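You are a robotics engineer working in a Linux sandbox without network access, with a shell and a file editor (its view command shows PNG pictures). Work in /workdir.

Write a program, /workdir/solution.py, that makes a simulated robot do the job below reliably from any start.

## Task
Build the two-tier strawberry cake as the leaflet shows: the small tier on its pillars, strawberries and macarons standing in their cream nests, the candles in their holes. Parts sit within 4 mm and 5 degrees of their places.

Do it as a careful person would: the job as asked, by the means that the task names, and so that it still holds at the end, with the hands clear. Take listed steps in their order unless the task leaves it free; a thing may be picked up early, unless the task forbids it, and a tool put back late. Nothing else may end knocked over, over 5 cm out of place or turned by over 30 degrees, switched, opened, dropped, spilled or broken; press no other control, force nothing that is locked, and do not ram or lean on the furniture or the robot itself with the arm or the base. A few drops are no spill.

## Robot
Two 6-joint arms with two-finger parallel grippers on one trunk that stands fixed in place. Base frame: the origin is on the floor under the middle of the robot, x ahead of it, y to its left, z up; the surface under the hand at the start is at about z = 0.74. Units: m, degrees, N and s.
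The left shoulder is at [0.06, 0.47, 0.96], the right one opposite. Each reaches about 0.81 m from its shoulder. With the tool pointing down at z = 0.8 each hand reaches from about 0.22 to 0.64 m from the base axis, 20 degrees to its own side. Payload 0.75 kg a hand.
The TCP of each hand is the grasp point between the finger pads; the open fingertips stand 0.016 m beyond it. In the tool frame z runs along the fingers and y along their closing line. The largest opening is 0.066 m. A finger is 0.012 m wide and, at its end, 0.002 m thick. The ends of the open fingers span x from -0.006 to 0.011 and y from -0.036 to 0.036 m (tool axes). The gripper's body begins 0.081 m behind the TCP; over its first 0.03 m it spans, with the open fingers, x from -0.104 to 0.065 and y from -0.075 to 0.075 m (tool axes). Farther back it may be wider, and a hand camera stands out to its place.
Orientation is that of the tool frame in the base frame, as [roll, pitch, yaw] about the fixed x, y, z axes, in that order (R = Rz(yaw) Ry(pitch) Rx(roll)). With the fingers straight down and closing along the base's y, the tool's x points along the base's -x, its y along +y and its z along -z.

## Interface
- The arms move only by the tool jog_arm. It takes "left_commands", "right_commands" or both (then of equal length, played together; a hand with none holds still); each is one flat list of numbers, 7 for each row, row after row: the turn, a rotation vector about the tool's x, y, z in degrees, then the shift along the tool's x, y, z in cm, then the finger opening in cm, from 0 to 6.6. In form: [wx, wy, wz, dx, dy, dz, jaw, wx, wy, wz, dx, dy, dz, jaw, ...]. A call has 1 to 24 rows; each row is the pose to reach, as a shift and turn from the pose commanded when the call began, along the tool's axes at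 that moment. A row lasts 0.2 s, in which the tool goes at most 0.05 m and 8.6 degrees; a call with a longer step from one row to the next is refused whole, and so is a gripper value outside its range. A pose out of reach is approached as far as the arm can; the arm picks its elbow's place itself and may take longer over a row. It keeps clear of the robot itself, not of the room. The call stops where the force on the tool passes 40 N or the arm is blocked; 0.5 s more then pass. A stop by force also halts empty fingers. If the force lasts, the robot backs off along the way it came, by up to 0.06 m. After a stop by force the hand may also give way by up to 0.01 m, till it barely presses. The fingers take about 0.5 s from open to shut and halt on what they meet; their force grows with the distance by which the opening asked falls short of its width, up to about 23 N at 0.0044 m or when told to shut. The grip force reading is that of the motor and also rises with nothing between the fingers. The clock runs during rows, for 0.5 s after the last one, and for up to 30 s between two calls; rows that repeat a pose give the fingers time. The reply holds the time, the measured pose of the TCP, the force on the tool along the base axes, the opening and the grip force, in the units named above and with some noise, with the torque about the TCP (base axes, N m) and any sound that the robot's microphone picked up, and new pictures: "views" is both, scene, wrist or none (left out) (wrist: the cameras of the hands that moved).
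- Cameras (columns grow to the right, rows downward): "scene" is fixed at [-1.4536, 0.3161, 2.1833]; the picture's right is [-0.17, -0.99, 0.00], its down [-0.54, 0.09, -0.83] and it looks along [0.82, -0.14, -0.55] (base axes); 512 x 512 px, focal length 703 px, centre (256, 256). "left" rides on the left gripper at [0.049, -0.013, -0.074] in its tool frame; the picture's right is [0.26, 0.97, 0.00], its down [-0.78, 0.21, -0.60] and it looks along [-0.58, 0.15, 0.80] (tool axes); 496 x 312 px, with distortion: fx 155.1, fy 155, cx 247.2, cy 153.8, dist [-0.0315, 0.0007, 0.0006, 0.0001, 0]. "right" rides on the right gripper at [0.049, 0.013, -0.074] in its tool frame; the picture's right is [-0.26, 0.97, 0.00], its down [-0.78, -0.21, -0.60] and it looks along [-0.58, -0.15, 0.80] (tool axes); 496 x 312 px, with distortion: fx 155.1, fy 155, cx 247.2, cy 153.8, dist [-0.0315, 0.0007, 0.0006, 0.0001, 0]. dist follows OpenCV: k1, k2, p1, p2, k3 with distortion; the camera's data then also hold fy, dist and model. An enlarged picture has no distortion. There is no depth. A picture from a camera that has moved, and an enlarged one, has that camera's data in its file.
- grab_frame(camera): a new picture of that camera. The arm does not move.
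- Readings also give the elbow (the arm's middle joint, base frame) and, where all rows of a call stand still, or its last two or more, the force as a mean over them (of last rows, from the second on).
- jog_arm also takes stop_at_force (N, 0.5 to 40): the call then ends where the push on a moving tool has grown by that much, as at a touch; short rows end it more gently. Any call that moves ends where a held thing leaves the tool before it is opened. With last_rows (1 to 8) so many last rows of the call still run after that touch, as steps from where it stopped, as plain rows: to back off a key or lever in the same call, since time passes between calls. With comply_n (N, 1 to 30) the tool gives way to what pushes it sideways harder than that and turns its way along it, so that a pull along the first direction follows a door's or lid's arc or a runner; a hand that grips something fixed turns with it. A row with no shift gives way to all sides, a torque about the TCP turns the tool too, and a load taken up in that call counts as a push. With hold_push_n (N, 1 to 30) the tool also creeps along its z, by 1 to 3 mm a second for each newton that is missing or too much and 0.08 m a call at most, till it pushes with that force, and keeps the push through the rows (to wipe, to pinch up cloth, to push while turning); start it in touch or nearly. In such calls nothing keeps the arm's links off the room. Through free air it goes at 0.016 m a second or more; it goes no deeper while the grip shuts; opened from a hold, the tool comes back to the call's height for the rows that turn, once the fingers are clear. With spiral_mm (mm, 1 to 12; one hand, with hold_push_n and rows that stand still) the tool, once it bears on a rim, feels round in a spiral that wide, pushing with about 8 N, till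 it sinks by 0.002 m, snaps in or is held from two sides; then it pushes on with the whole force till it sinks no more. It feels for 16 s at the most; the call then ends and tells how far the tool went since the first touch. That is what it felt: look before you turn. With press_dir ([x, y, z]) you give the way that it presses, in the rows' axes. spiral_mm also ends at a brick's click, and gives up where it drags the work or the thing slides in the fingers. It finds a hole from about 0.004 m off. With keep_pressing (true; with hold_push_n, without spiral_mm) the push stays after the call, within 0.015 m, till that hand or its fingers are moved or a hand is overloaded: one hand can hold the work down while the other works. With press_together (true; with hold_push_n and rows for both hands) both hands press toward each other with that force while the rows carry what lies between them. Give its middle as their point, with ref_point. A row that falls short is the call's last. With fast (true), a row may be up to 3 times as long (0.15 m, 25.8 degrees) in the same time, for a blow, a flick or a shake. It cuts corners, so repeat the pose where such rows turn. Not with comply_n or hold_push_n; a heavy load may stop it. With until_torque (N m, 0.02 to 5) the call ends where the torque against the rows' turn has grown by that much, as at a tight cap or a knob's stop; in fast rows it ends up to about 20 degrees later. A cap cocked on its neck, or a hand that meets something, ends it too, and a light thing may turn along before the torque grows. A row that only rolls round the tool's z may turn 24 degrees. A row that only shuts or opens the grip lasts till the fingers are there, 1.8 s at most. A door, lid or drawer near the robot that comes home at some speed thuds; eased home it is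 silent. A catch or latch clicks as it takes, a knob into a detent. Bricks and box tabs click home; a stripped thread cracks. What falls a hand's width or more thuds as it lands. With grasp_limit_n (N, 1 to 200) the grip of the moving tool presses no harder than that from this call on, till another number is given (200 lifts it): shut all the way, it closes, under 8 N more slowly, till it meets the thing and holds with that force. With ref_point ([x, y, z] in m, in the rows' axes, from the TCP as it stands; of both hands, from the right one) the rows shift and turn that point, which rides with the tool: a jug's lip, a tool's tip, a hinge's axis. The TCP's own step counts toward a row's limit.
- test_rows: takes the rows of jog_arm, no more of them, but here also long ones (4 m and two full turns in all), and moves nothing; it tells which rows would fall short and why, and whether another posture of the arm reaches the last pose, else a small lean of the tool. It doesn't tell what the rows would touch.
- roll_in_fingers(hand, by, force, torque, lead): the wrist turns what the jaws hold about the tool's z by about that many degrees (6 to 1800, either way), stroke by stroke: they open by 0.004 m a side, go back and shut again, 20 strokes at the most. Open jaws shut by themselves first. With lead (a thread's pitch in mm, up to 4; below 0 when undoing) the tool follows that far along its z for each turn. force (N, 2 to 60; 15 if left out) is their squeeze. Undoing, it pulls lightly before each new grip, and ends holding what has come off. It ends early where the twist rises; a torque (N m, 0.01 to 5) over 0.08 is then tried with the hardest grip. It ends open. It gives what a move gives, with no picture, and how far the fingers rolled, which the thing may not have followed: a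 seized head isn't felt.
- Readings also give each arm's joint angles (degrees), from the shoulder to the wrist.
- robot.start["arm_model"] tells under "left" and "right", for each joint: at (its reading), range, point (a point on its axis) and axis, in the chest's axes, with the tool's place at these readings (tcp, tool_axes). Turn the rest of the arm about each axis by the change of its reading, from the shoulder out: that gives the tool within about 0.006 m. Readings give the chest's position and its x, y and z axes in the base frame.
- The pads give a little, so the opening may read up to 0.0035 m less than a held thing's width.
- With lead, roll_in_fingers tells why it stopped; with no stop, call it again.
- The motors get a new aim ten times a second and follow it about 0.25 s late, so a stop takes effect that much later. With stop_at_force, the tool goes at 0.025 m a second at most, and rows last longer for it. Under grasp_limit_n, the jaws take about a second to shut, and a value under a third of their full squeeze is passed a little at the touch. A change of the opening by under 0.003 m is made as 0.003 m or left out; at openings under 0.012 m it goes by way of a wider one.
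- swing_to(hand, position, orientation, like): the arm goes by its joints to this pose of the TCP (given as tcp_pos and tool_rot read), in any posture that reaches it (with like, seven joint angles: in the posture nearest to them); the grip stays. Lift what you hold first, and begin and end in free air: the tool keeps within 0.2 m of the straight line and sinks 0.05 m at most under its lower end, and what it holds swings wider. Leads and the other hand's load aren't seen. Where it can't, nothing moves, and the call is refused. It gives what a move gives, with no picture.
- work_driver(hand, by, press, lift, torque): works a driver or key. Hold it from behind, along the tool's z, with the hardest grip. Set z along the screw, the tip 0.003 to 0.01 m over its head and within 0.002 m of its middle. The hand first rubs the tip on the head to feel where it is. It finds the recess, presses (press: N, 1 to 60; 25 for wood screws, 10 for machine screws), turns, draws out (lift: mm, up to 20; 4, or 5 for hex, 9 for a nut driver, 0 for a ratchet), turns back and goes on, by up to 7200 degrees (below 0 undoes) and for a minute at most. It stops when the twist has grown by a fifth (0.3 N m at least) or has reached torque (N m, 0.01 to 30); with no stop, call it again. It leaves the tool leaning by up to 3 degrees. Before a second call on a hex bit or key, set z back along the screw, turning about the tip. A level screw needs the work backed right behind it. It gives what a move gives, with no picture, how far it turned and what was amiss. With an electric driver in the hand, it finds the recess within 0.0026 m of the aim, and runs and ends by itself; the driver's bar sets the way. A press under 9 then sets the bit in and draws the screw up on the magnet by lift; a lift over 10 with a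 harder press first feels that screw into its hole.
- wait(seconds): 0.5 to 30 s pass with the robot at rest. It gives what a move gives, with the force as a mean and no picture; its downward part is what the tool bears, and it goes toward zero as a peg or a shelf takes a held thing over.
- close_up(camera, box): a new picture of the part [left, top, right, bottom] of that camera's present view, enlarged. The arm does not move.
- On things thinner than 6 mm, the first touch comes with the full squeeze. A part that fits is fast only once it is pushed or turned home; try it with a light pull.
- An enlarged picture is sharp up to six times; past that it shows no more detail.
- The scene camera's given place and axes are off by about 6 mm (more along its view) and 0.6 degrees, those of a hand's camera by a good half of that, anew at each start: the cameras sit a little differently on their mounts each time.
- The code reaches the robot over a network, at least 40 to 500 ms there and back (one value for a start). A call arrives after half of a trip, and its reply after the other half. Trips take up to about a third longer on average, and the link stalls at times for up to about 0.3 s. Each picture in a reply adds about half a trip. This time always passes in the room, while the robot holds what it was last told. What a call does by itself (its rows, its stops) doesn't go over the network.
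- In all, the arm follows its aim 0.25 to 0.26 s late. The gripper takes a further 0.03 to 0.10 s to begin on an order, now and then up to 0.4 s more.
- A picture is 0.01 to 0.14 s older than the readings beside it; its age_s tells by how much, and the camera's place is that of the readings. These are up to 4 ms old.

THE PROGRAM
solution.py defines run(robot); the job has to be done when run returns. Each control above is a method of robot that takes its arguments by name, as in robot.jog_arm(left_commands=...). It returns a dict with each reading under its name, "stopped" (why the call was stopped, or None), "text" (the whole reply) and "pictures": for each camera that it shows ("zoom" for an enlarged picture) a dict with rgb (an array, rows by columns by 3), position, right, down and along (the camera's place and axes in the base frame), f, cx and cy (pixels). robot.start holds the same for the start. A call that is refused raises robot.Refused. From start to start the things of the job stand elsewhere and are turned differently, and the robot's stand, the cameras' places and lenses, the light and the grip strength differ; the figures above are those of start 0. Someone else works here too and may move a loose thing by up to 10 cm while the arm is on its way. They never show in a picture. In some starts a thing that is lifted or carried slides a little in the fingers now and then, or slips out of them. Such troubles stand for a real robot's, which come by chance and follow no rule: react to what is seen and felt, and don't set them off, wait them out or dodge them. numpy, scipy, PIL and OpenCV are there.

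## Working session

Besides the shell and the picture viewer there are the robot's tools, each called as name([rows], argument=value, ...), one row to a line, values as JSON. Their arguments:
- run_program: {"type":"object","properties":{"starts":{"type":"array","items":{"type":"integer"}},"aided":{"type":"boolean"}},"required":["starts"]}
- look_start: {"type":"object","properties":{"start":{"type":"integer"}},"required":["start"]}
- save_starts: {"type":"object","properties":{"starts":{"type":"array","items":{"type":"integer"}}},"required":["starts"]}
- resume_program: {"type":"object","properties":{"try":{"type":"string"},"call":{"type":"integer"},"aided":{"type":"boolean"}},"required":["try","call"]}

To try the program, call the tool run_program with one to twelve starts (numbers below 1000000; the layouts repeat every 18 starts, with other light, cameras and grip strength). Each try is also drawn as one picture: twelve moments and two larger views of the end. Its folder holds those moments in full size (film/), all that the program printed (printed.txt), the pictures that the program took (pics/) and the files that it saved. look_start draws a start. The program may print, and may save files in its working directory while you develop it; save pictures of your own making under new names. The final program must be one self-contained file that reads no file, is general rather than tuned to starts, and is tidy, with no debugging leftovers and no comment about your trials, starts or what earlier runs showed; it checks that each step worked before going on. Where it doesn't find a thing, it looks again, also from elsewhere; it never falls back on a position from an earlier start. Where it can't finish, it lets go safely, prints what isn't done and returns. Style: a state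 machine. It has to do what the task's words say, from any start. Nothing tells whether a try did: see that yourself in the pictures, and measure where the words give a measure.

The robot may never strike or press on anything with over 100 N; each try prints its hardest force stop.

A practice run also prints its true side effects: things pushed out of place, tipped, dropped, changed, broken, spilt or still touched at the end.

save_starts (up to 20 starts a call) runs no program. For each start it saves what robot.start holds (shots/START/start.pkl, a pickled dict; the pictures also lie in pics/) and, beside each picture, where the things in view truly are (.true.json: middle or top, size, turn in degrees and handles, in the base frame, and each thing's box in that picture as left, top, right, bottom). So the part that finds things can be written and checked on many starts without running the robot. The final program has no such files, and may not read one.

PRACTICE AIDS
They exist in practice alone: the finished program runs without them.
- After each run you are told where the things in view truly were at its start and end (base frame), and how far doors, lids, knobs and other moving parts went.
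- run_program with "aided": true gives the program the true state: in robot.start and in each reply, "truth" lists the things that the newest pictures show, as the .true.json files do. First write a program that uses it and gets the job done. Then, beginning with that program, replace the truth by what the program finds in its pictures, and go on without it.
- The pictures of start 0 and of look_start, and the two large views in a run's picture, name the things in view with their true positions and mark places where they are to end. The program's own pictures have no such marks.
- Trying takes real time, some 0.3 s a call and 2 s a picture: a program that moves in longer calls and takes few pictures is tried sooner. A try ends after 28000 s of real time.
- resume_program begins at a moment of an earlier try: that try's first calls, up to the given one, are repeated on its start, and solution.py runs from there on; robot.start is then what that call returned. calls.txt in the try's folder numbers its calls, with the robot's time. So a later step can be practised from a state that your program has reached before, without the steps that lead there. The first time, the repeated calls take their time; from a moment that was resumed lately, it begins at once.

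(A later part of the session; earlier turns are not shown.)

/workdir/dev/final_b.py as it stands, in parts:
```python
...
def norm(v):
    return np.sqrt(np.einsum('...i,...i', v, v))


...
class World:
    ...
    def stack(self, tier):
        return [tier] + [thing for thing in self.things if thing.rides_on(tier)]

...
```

View /workdir/dev/end61_0.png

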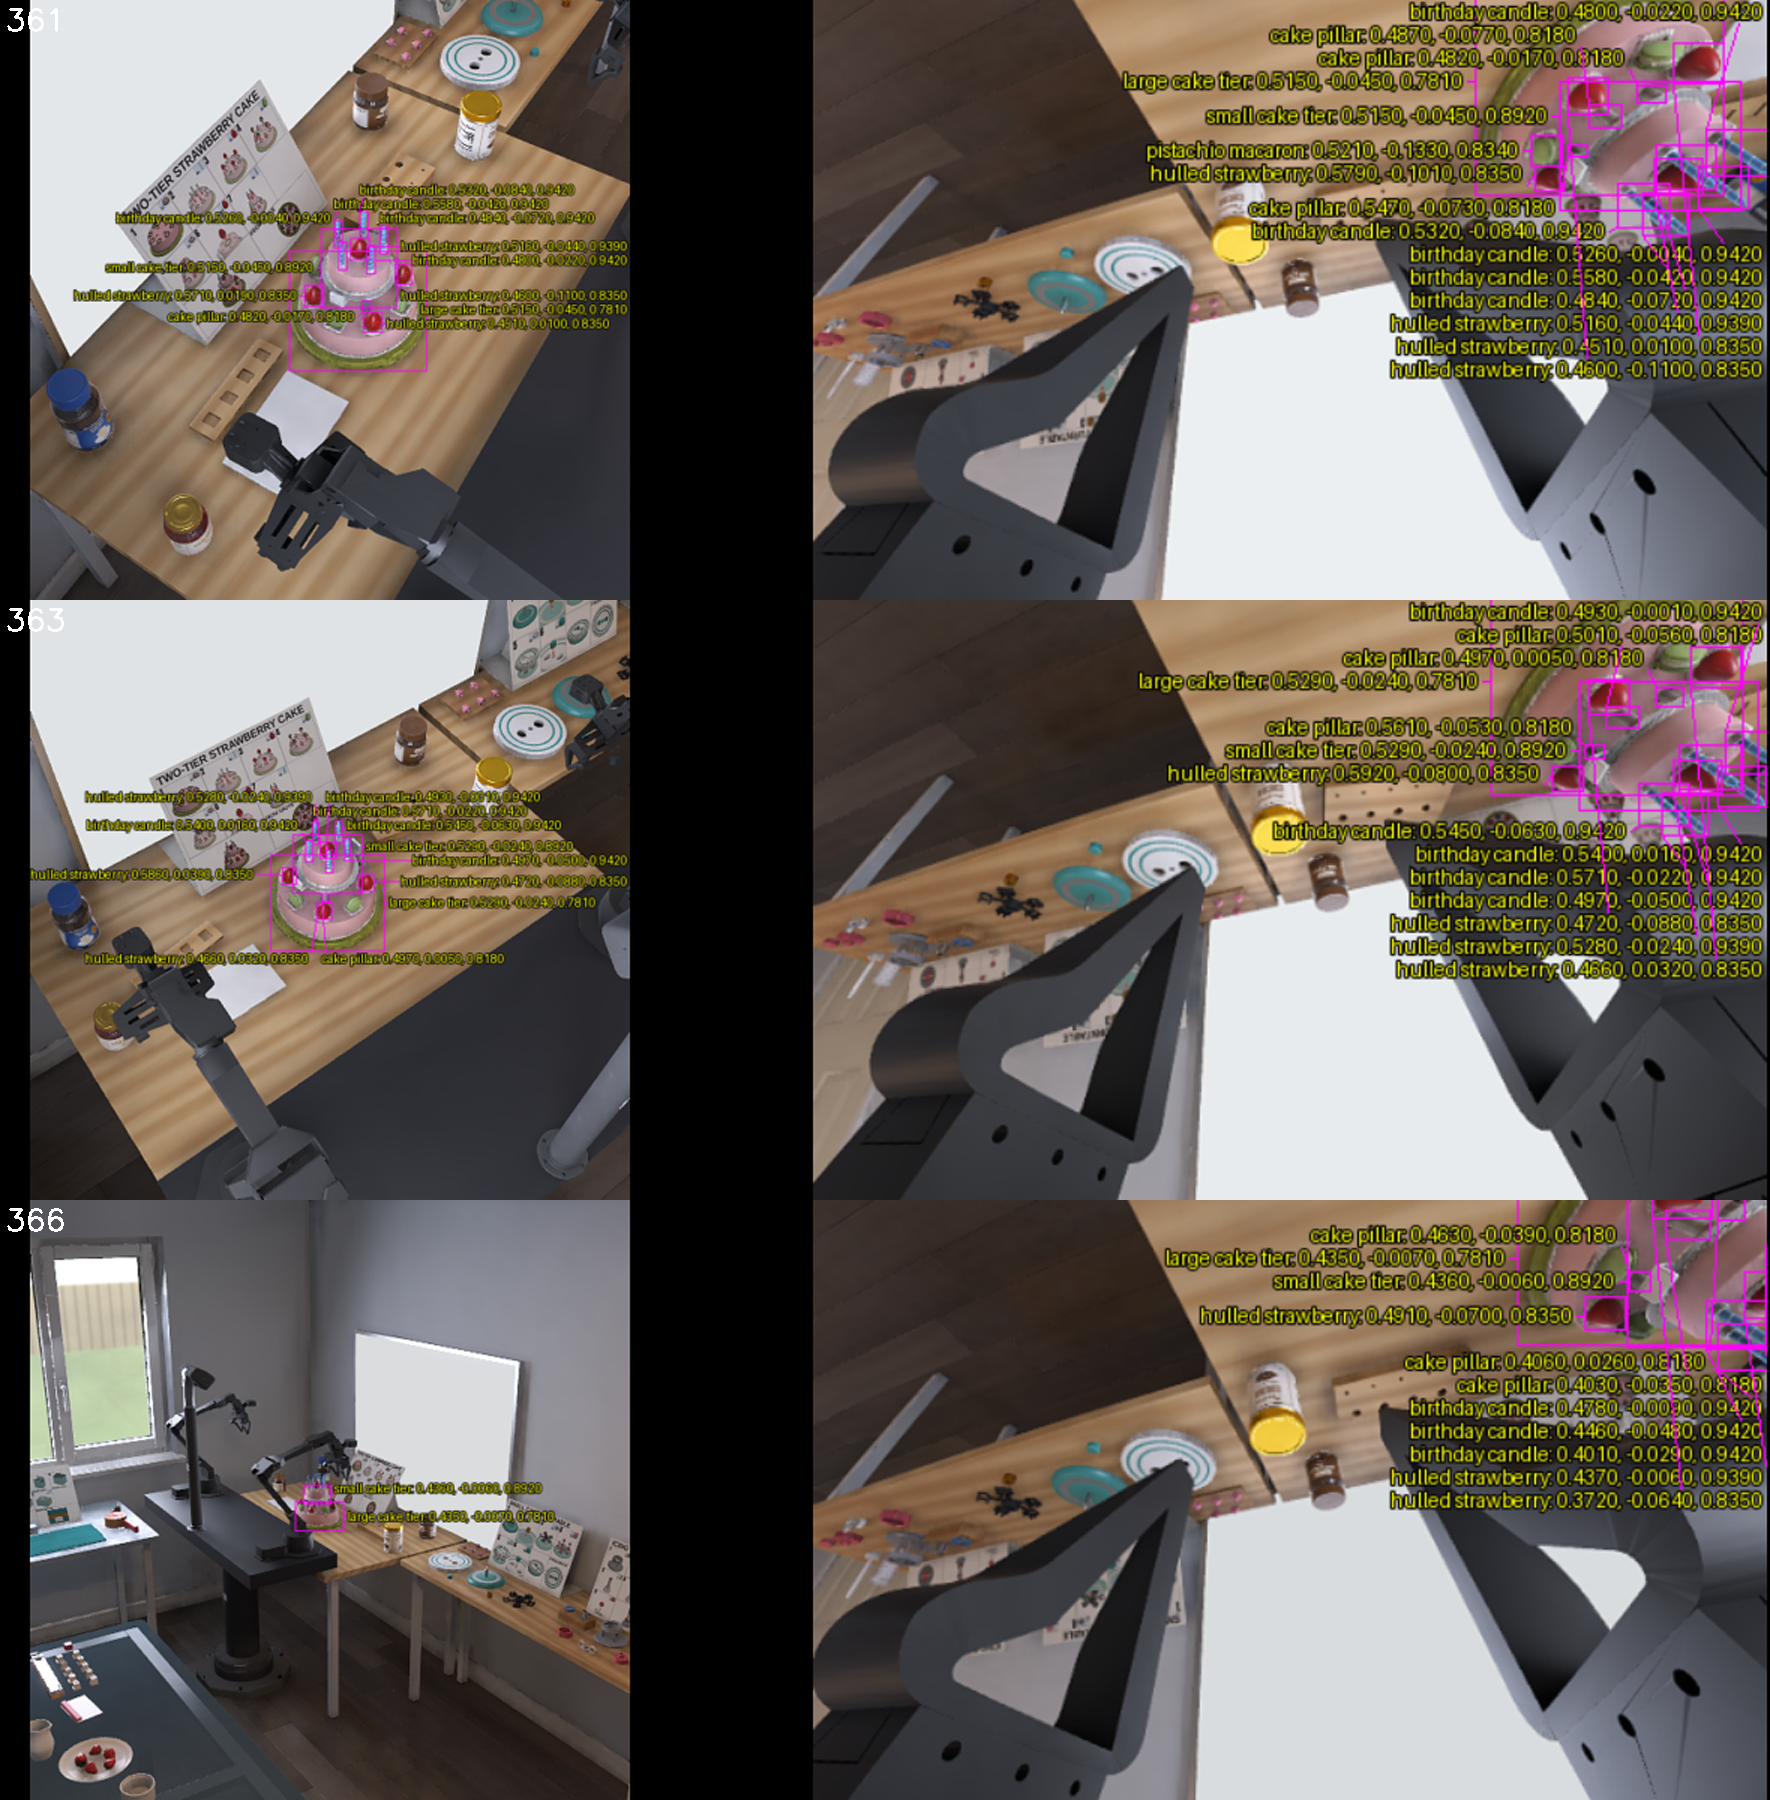

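View /workdir/dev/end61_1.png

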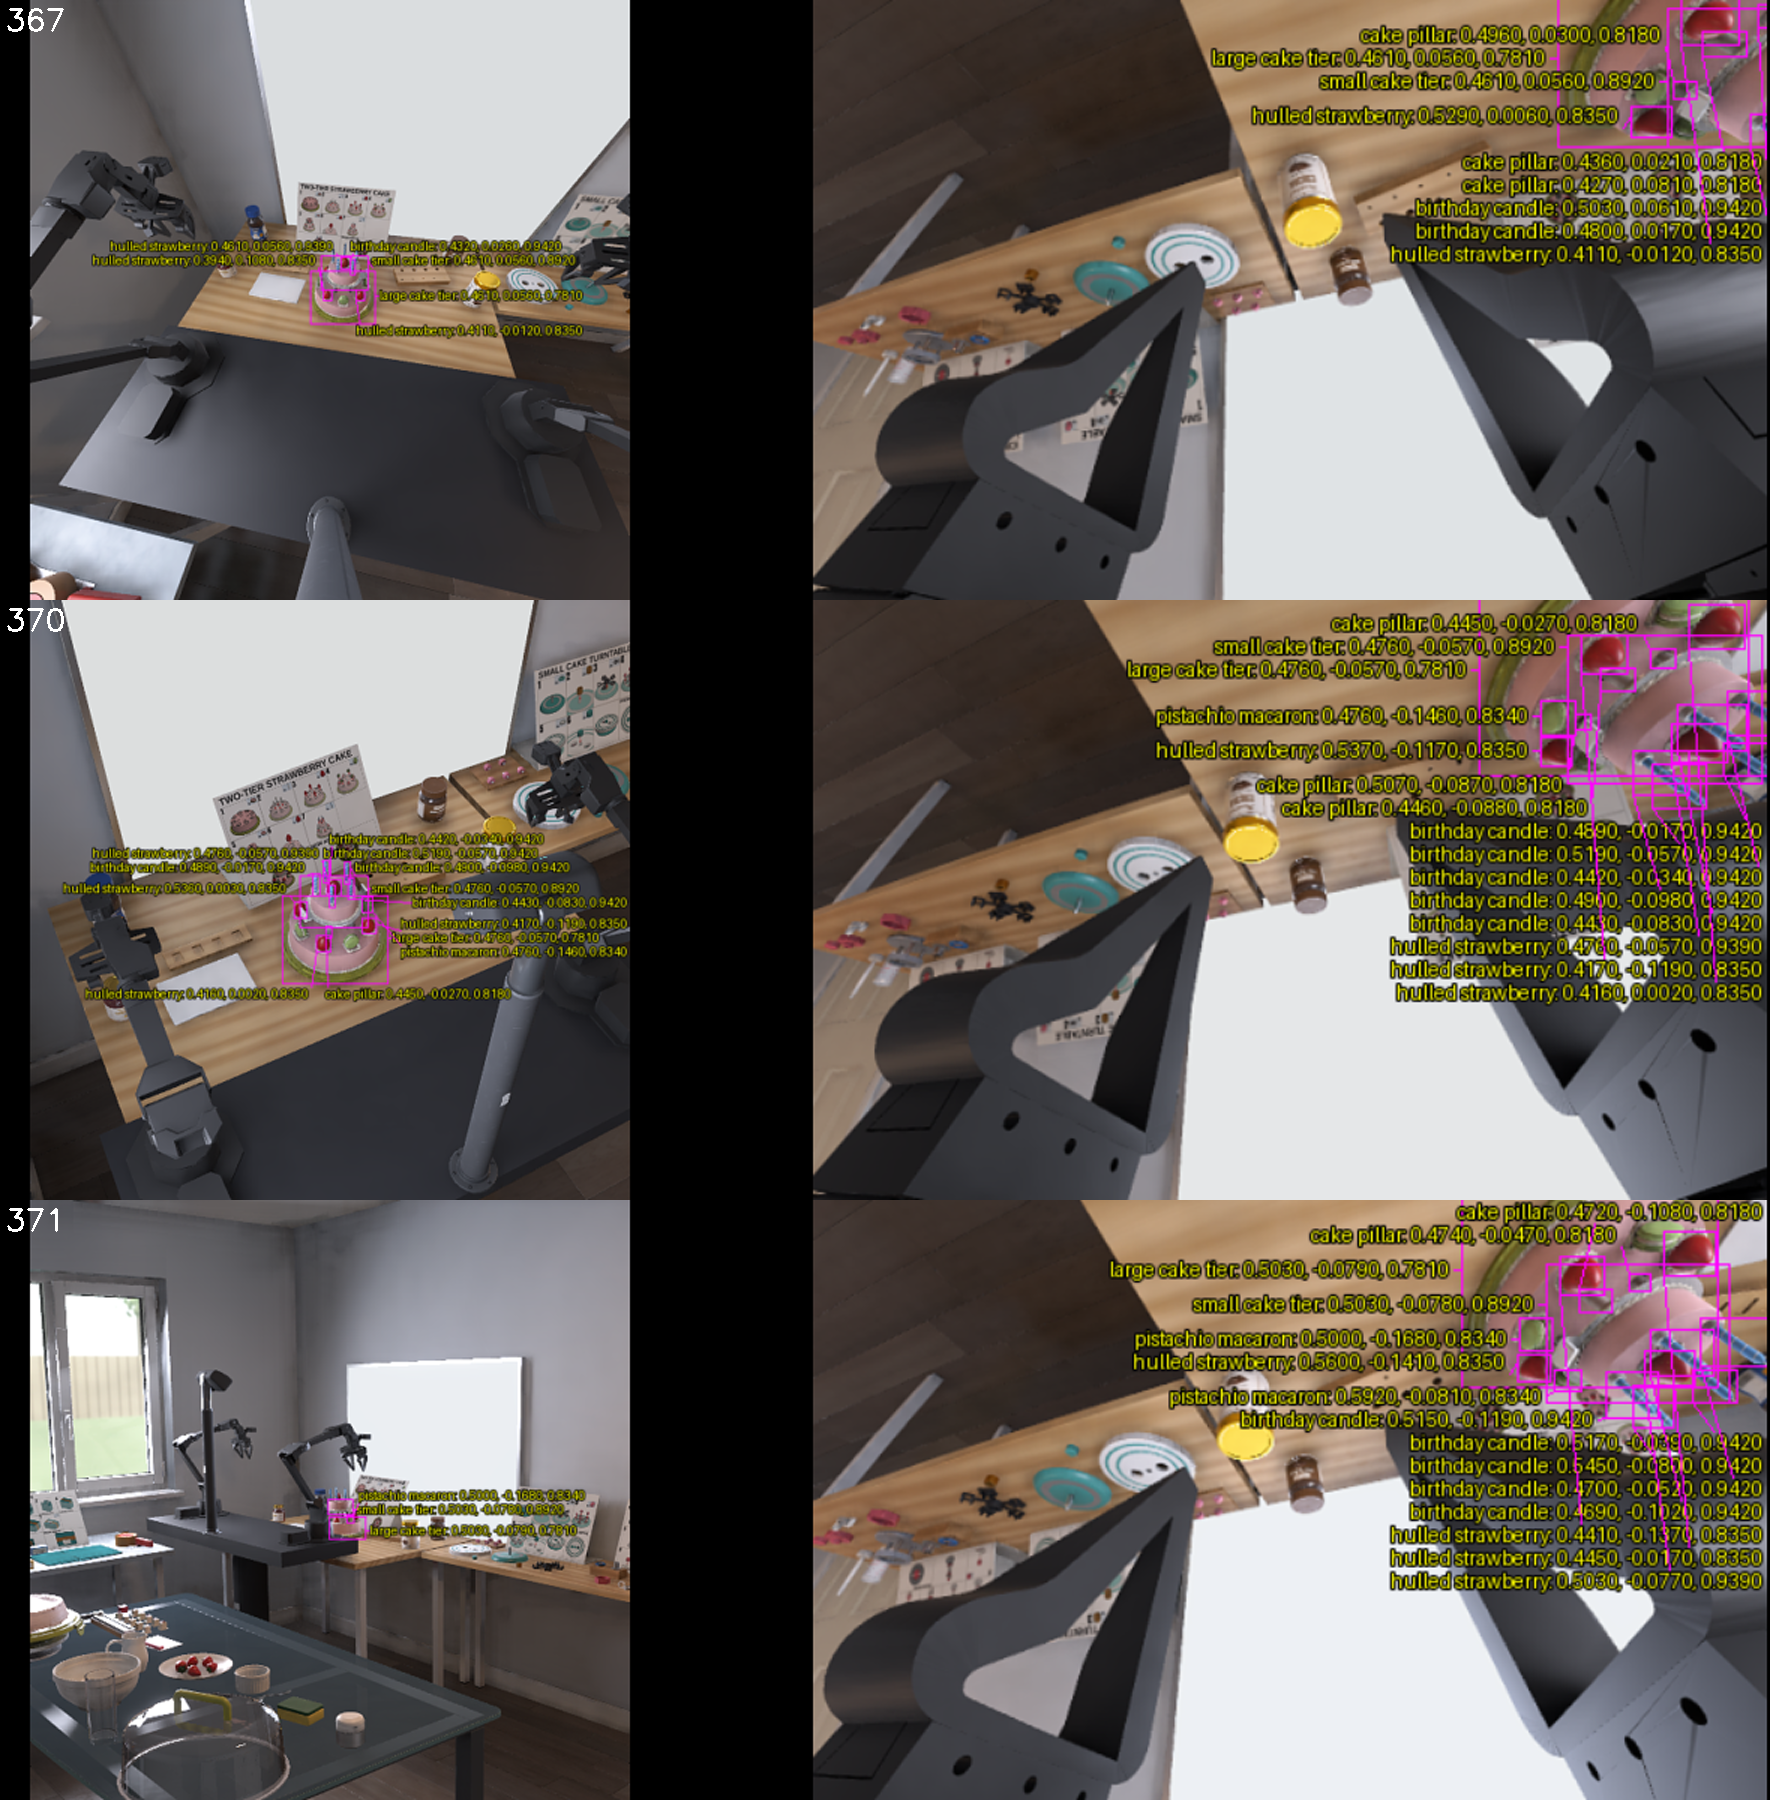

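View /workdir/dev/end61_2.png

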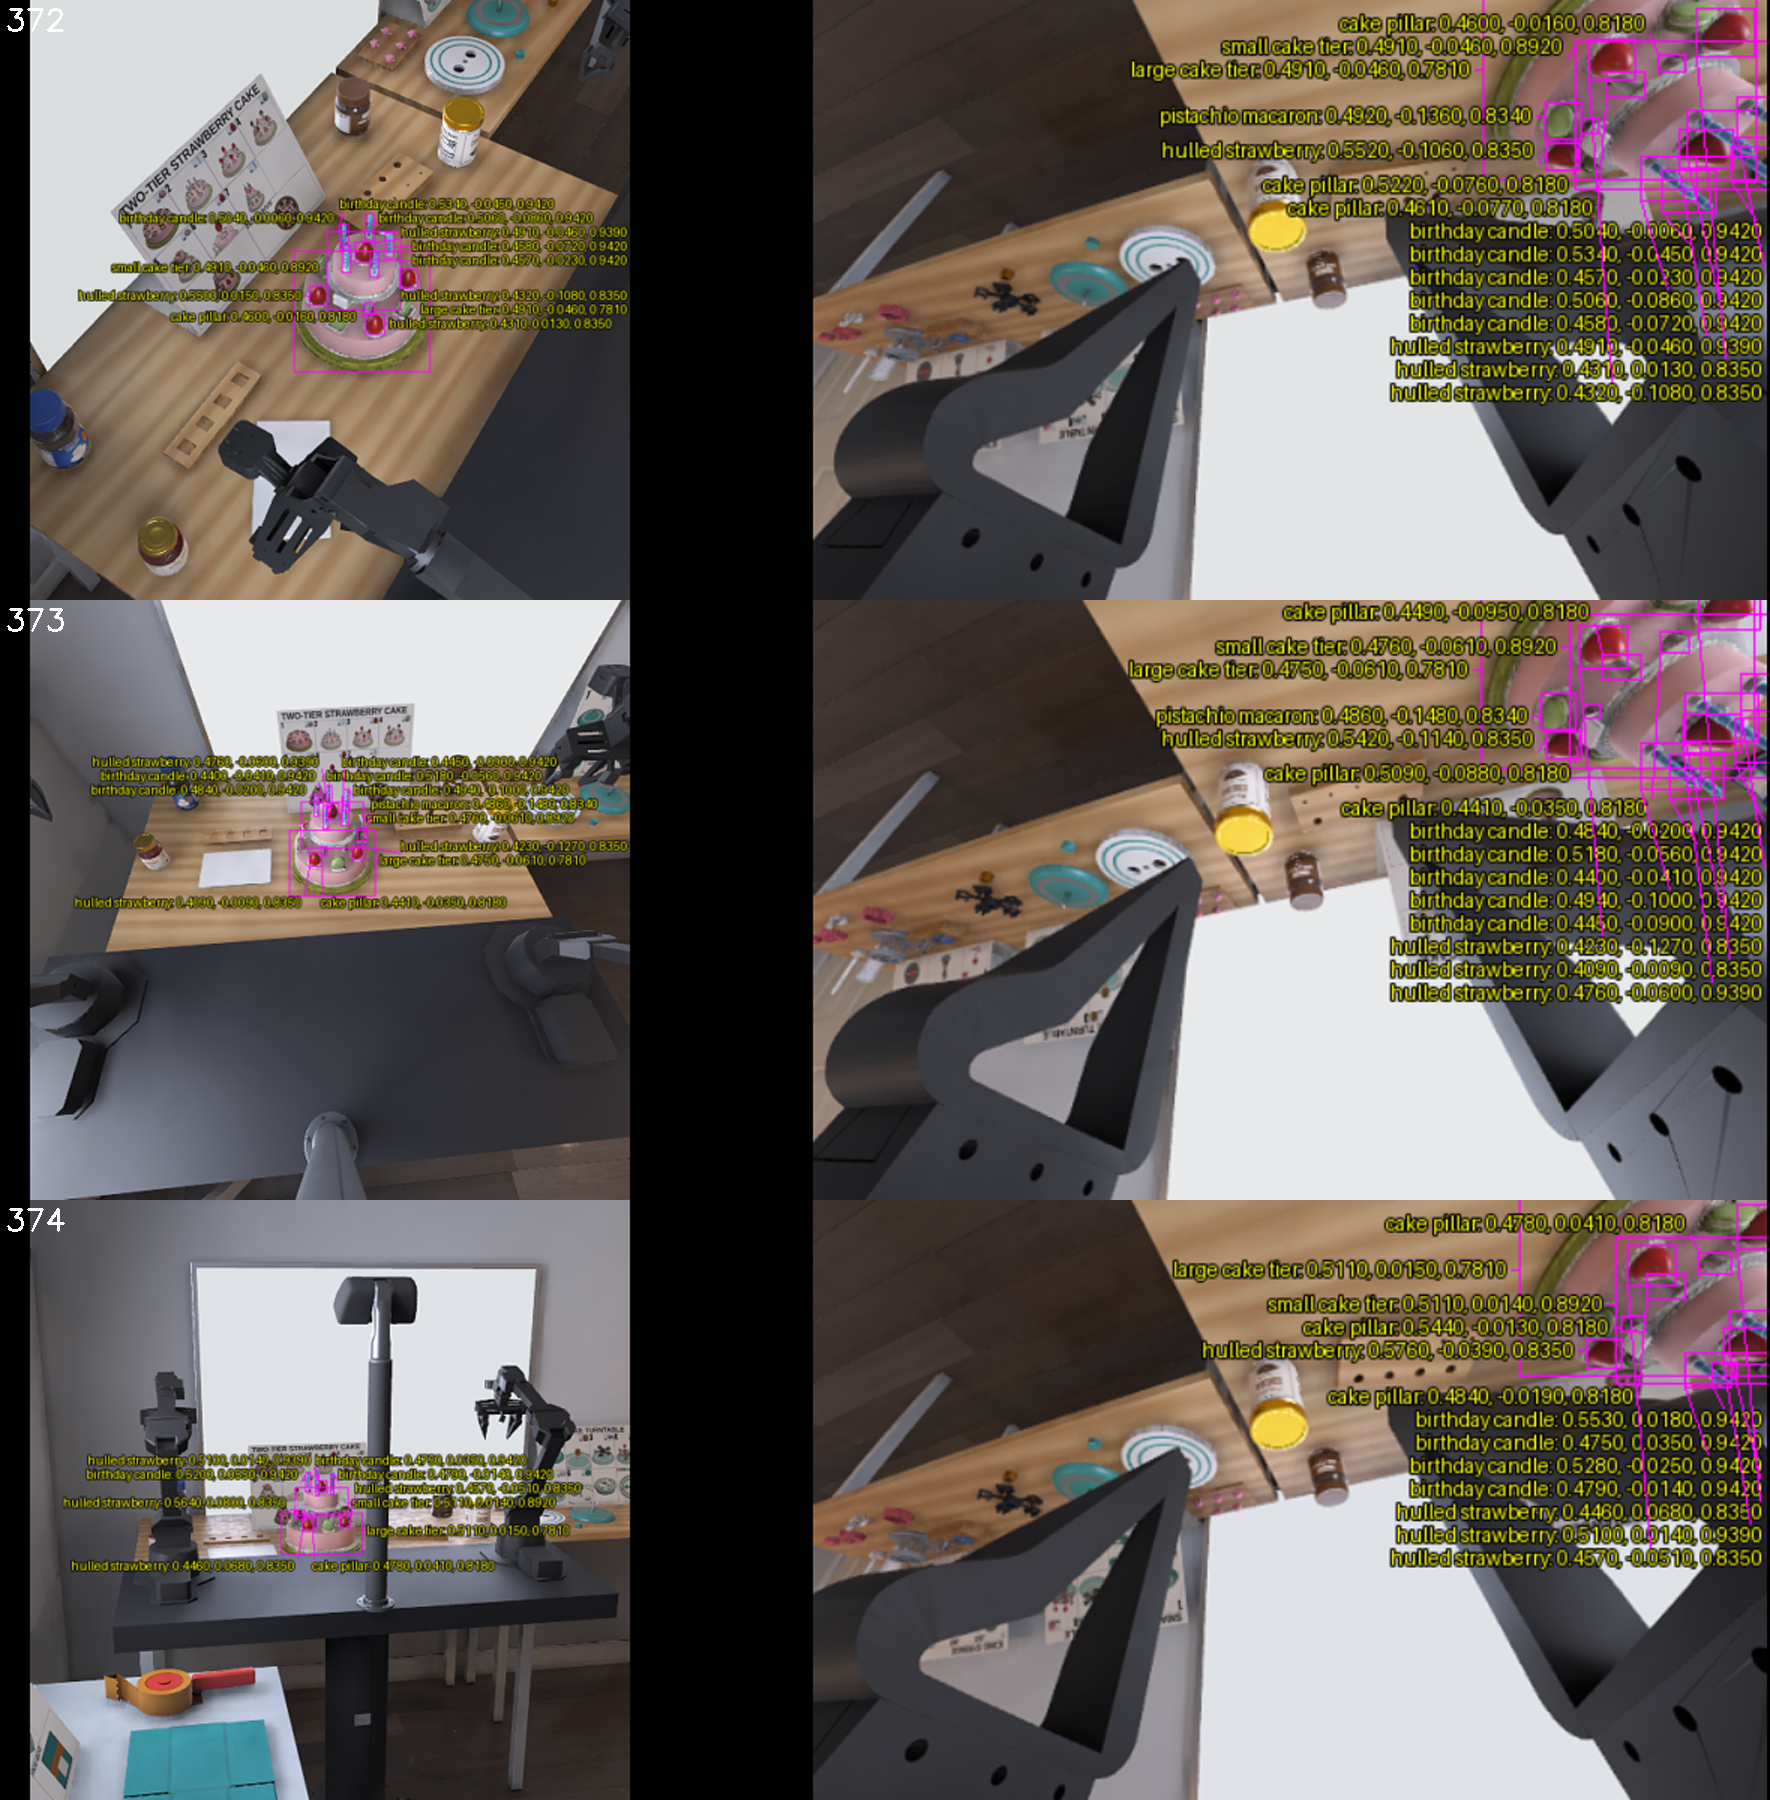

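View /workdir/dev/end61_3.png

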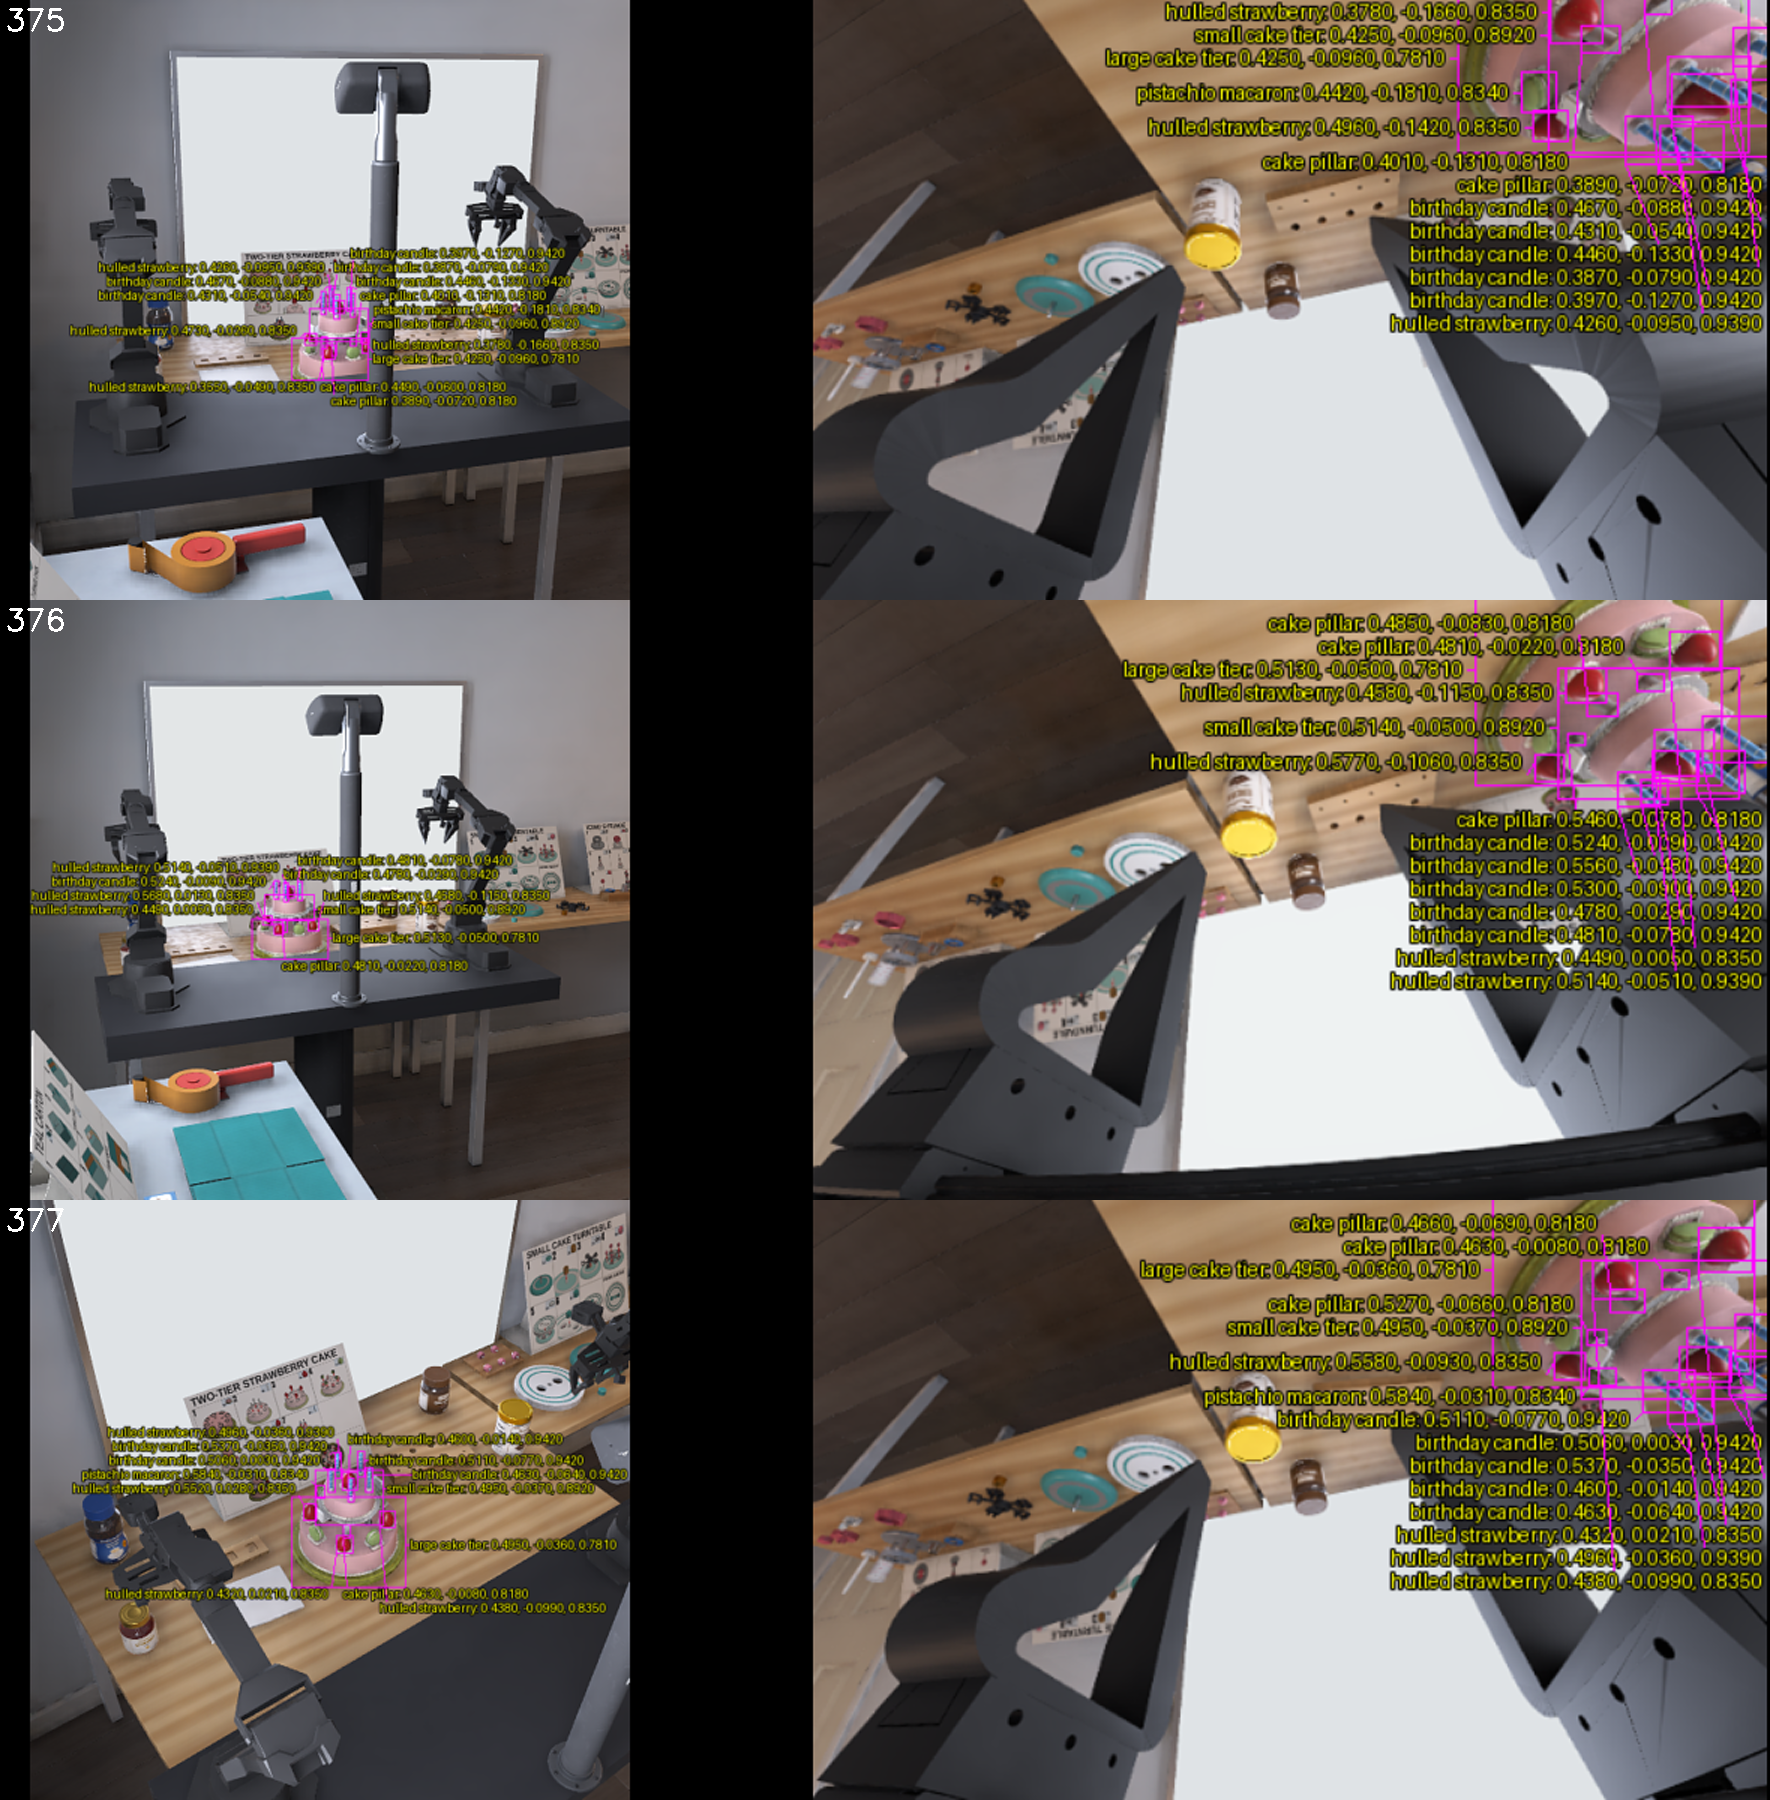

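```bash
cd /workdir && cat > dev/meas2.py <<'E'
# offsets of the labelled true end positions from the seats; the tiers' turns are fitted from the parts they carry
import numpy as np
D = """
361|515 -45|515 -45|487 -77 482 -17 547 -73|480 -22 532 -84 526 -4 558 -42 484 -72|579 -101 451 10 460 -110 571 19|516 -44|521 -133
363|529 -24|529 -24|501 -56 497 5 561 -53|493 -1 545 -63 540 16 571 -22 497 -50|592 -80 472 -88 466 32 586 39|528 -24|
366|435 -7|436 -6|463 -39 406 26 403 -35|478 -9 446 -48 401 -29|491 -70 372 -64|437 -6|
367|461 56|461 56|496 30 436 21 427 81|503 61 480 17 432 26|529 6 411 -12 394 108|461 56|
370|476 -57|476 -57|445 -27 507 -87 446 -88|489 -17 519 -57 442 -34 490 -98 443 -83|537 -117 417 -119 416 2 536 3|476 -57|476 -146
371|503 -79|503 -78|472 -108 474 -47|515 -119 517 -39 545 -80 470 -52 469 -102|560 -141 441 -137 445 -17|503 -77|500 -168 592 -81
372|491 -46|491 -46|460 -16 522 -76 461 -77|504 -6 534 -45 457 -23 506 -86 458 -72|552 -106 431 13 432 -108 550 15|491 -46|492 -136
373|475 -61|476 -61|449 -95 509 -88 441 -35|484 -20 518 -56 440 -41 494 -100 445 -90|542 -114 423 -127 409 -9|476 -60|486 -148
374|511 15|511 14|478 41 544 -13 484 -19|553 18 475 35 528 -25 479 -14 520 55|576 -39 446 68 457 -51 564 80|510 14|
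375|425 -96|425 -96|401 -131 389 -72 449 -60|467 -88 431 -54 446 -133 387 -79 397 -127|378 -166 496 -142 473 -26 355 -49|426 -95|442 -181
376|513 -50|514 -50|485 -83 481 -22 546 -78|524 -9 556 -48 530 -90 478 -29 481 -78|458 -115 577 -106 449 5 568 13|514 -51|
377|495 -36|495 -37|466 -69 463 -8 527 -66|511 -77 506 3 537 -35 460 -14 463 -64|558 -93 432 21 438 -99 552 28|496 -36|584 -31
"""
def ring(c,r,a): a=np.radians(a); return c+r*np.stack([np.cos(a),np.sin(a)],1)
def off(p,s): return np.linalg.norm(p.reshape(-1,1,2)-s,axis=2).min(1)
A=np.arange(-30,30,.1)
for l in D.strip().split('\n'):
    s,L,S,P,C,B,T,M=[np.array(x.split(),float) for x in l.split('|')]
    q=45+90*np.arange(4)
    a=min(A,key=lambda a:(off(P,ring(L,42.93,q+a))**2).sum()+(off(B,ring(L,85,q+a))**2).sum())
    b=min(A,key=lambda b:(off(C,ring(S,42,b+72*np.arange(5)))**2).sum())
    m='%d x %.1f'%(len(M)//2,off(M,ring(L,88,q-45+a)).max()) if len(M) else '-'
    print(int(s[0]),'tier %.1f mm %+.1f deg'%(np.linalg.norm(L-S),b-a),
      '| pillars %d x %.1f'%(len(P)//2,off(P,ring(L,42.93,q+a)).max()),
      '| candles %d x %.1f'%(len(C)//2,off(C,ring(S,42,b+72*np.arange(5))).max()),
      '| berries %d x %.1f'%(len(B)//2,off(B,ring(L,85,q+a)).max()),'top %.1f'%np.linalg.norm(T-S),'| macarons',m)
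E
python3 dev/meas2.py; grep -n -i "88 \* MM\|0.088\|macaron" solution.py | head -12; cmp solution.py dev/final_b.py && echo same; python3 -c "import solution; print(callable(solution.run))"
```

```text
361 tier 0.0 mm -0.1 deg | pillars 3 x 0.5 | candles 5 x 1.2 | berries 4 x 0.8 top 1.4 | macarons 1 x 0.5
363 tier 0.0 mm +0.0 deg | pillars 3 x 0.6 | candles 5 x 0.8 | berries 4 x 0.8 top 1.0 | macarons -
366 tier 1.4 mm -0.5 deg | pillars 3 x 1.0 | candles 3 x 1.3 | berries 2 x 0.7 top 1.0 | macarons -
367 tier 0.0 mm -0.1 deg | pillars 3 x 0.9 | candles 3 x 1.4 | berries 3 x 1.7 top 0.0 | macarons -
370 tier 0.0 mm +0.3 deg | pillars 3 x 0.3 | candles 5 x 1.3 | berries 4 x 1.2 top 0.0 | macarons 1 x 1.5
371 tier 1.0 mm +0.3 deg | pillars 2 x 0.6 | candles 5 x 0.8 | berries 3 x 0.9 top 1.0 | macarons 2 x 1.6
372 tier 0.0 mm +0.7 deg | pillars 3 x 0.2 | candles 5 x 1.2 | berries 4 x 1.1 top 0.0 | macarons 1 x 2.0
373 tier 1.0 mm +0.1 deg | pillars 3 x 0.6 | candles 5 x 1.0 | berries 3 x 1.0 top 1.0 | macarons 1 x 0.7
374 tier 1.0 mm -0.2 deg | pillars 3 x 1.2 | candles 5 x 0.6 | berries 4 x 1.1 top 1.0 | macarons -
375 tier 0.0 mm +0.0 deg | pillars 3 x 0.7 | candles 5 x 1.1 | berries 4 x 1.3 top 1.4 | macarons 1 x 1.3
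376 tier 1.0 mm +0.0 deg | pillars 3 x 0.5 | candles 5 x 1.3 | berries 4 x 1.4 top 1.0 | macarons -
377 tier 1.0 mm +0.2 deg | pillars 3 x 1.3 | candles 5 x 1.2 | berries 4 x 0.8 top 1.4 | macarons 1 x 1.2
4:works through the leaflet: pillars, strawberries, macarons, the small tier, its strawberry, the candles. Each part is
435:    def macaron(self):
601:SQUARE_NESTS = turn(2, 90 * np.arange(4)) @ shift(0.088 * X)
785:MACARON = Part('macaron', [[(3, -10), (10, -9.5), (16, -8.2), (17.7, -6), (18, -4.4), (18, 4.4), (17.7, 6), (16, 8.2),
787:               [Tones.macaron], 4, home=(24, 90), tilts=(0,), rack=(38, 12), flips=True)
952:          MACARON: (3.3, 3.0, 6), CANDLE: (4.0, 3.0, 5),        # sideways and in height (mm), and its lean (degrees)
1343:        ours = np.max([tones.white(), tones.icing(), tones.berry(), tones.macaron(), tones.candle()], 0)
1359:PARTS = STRAWBERRY, MACARON, CANDLE, PILLAR
1633:    (MACARON, face_grips((9, 11, 13)), side_grips(MACARON, (0,), np.arange(20, 161, 10), (11,), cost=FRAIL)),
1776:SQUEEZE = {STRAWBERRY: 4, MACARON: 4, CANDLE: 6, PILLAR: 9, SMALL_TIER: 6}     # N
2408:    on_edge = shift(MACARON.radius * Z) @ turn(1, 90)
2411:            [Seat(MACARON, cake, nest @ on_edge, NEST_HEIGHT) for nest in SQUARE_NESTS],
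same
True
```

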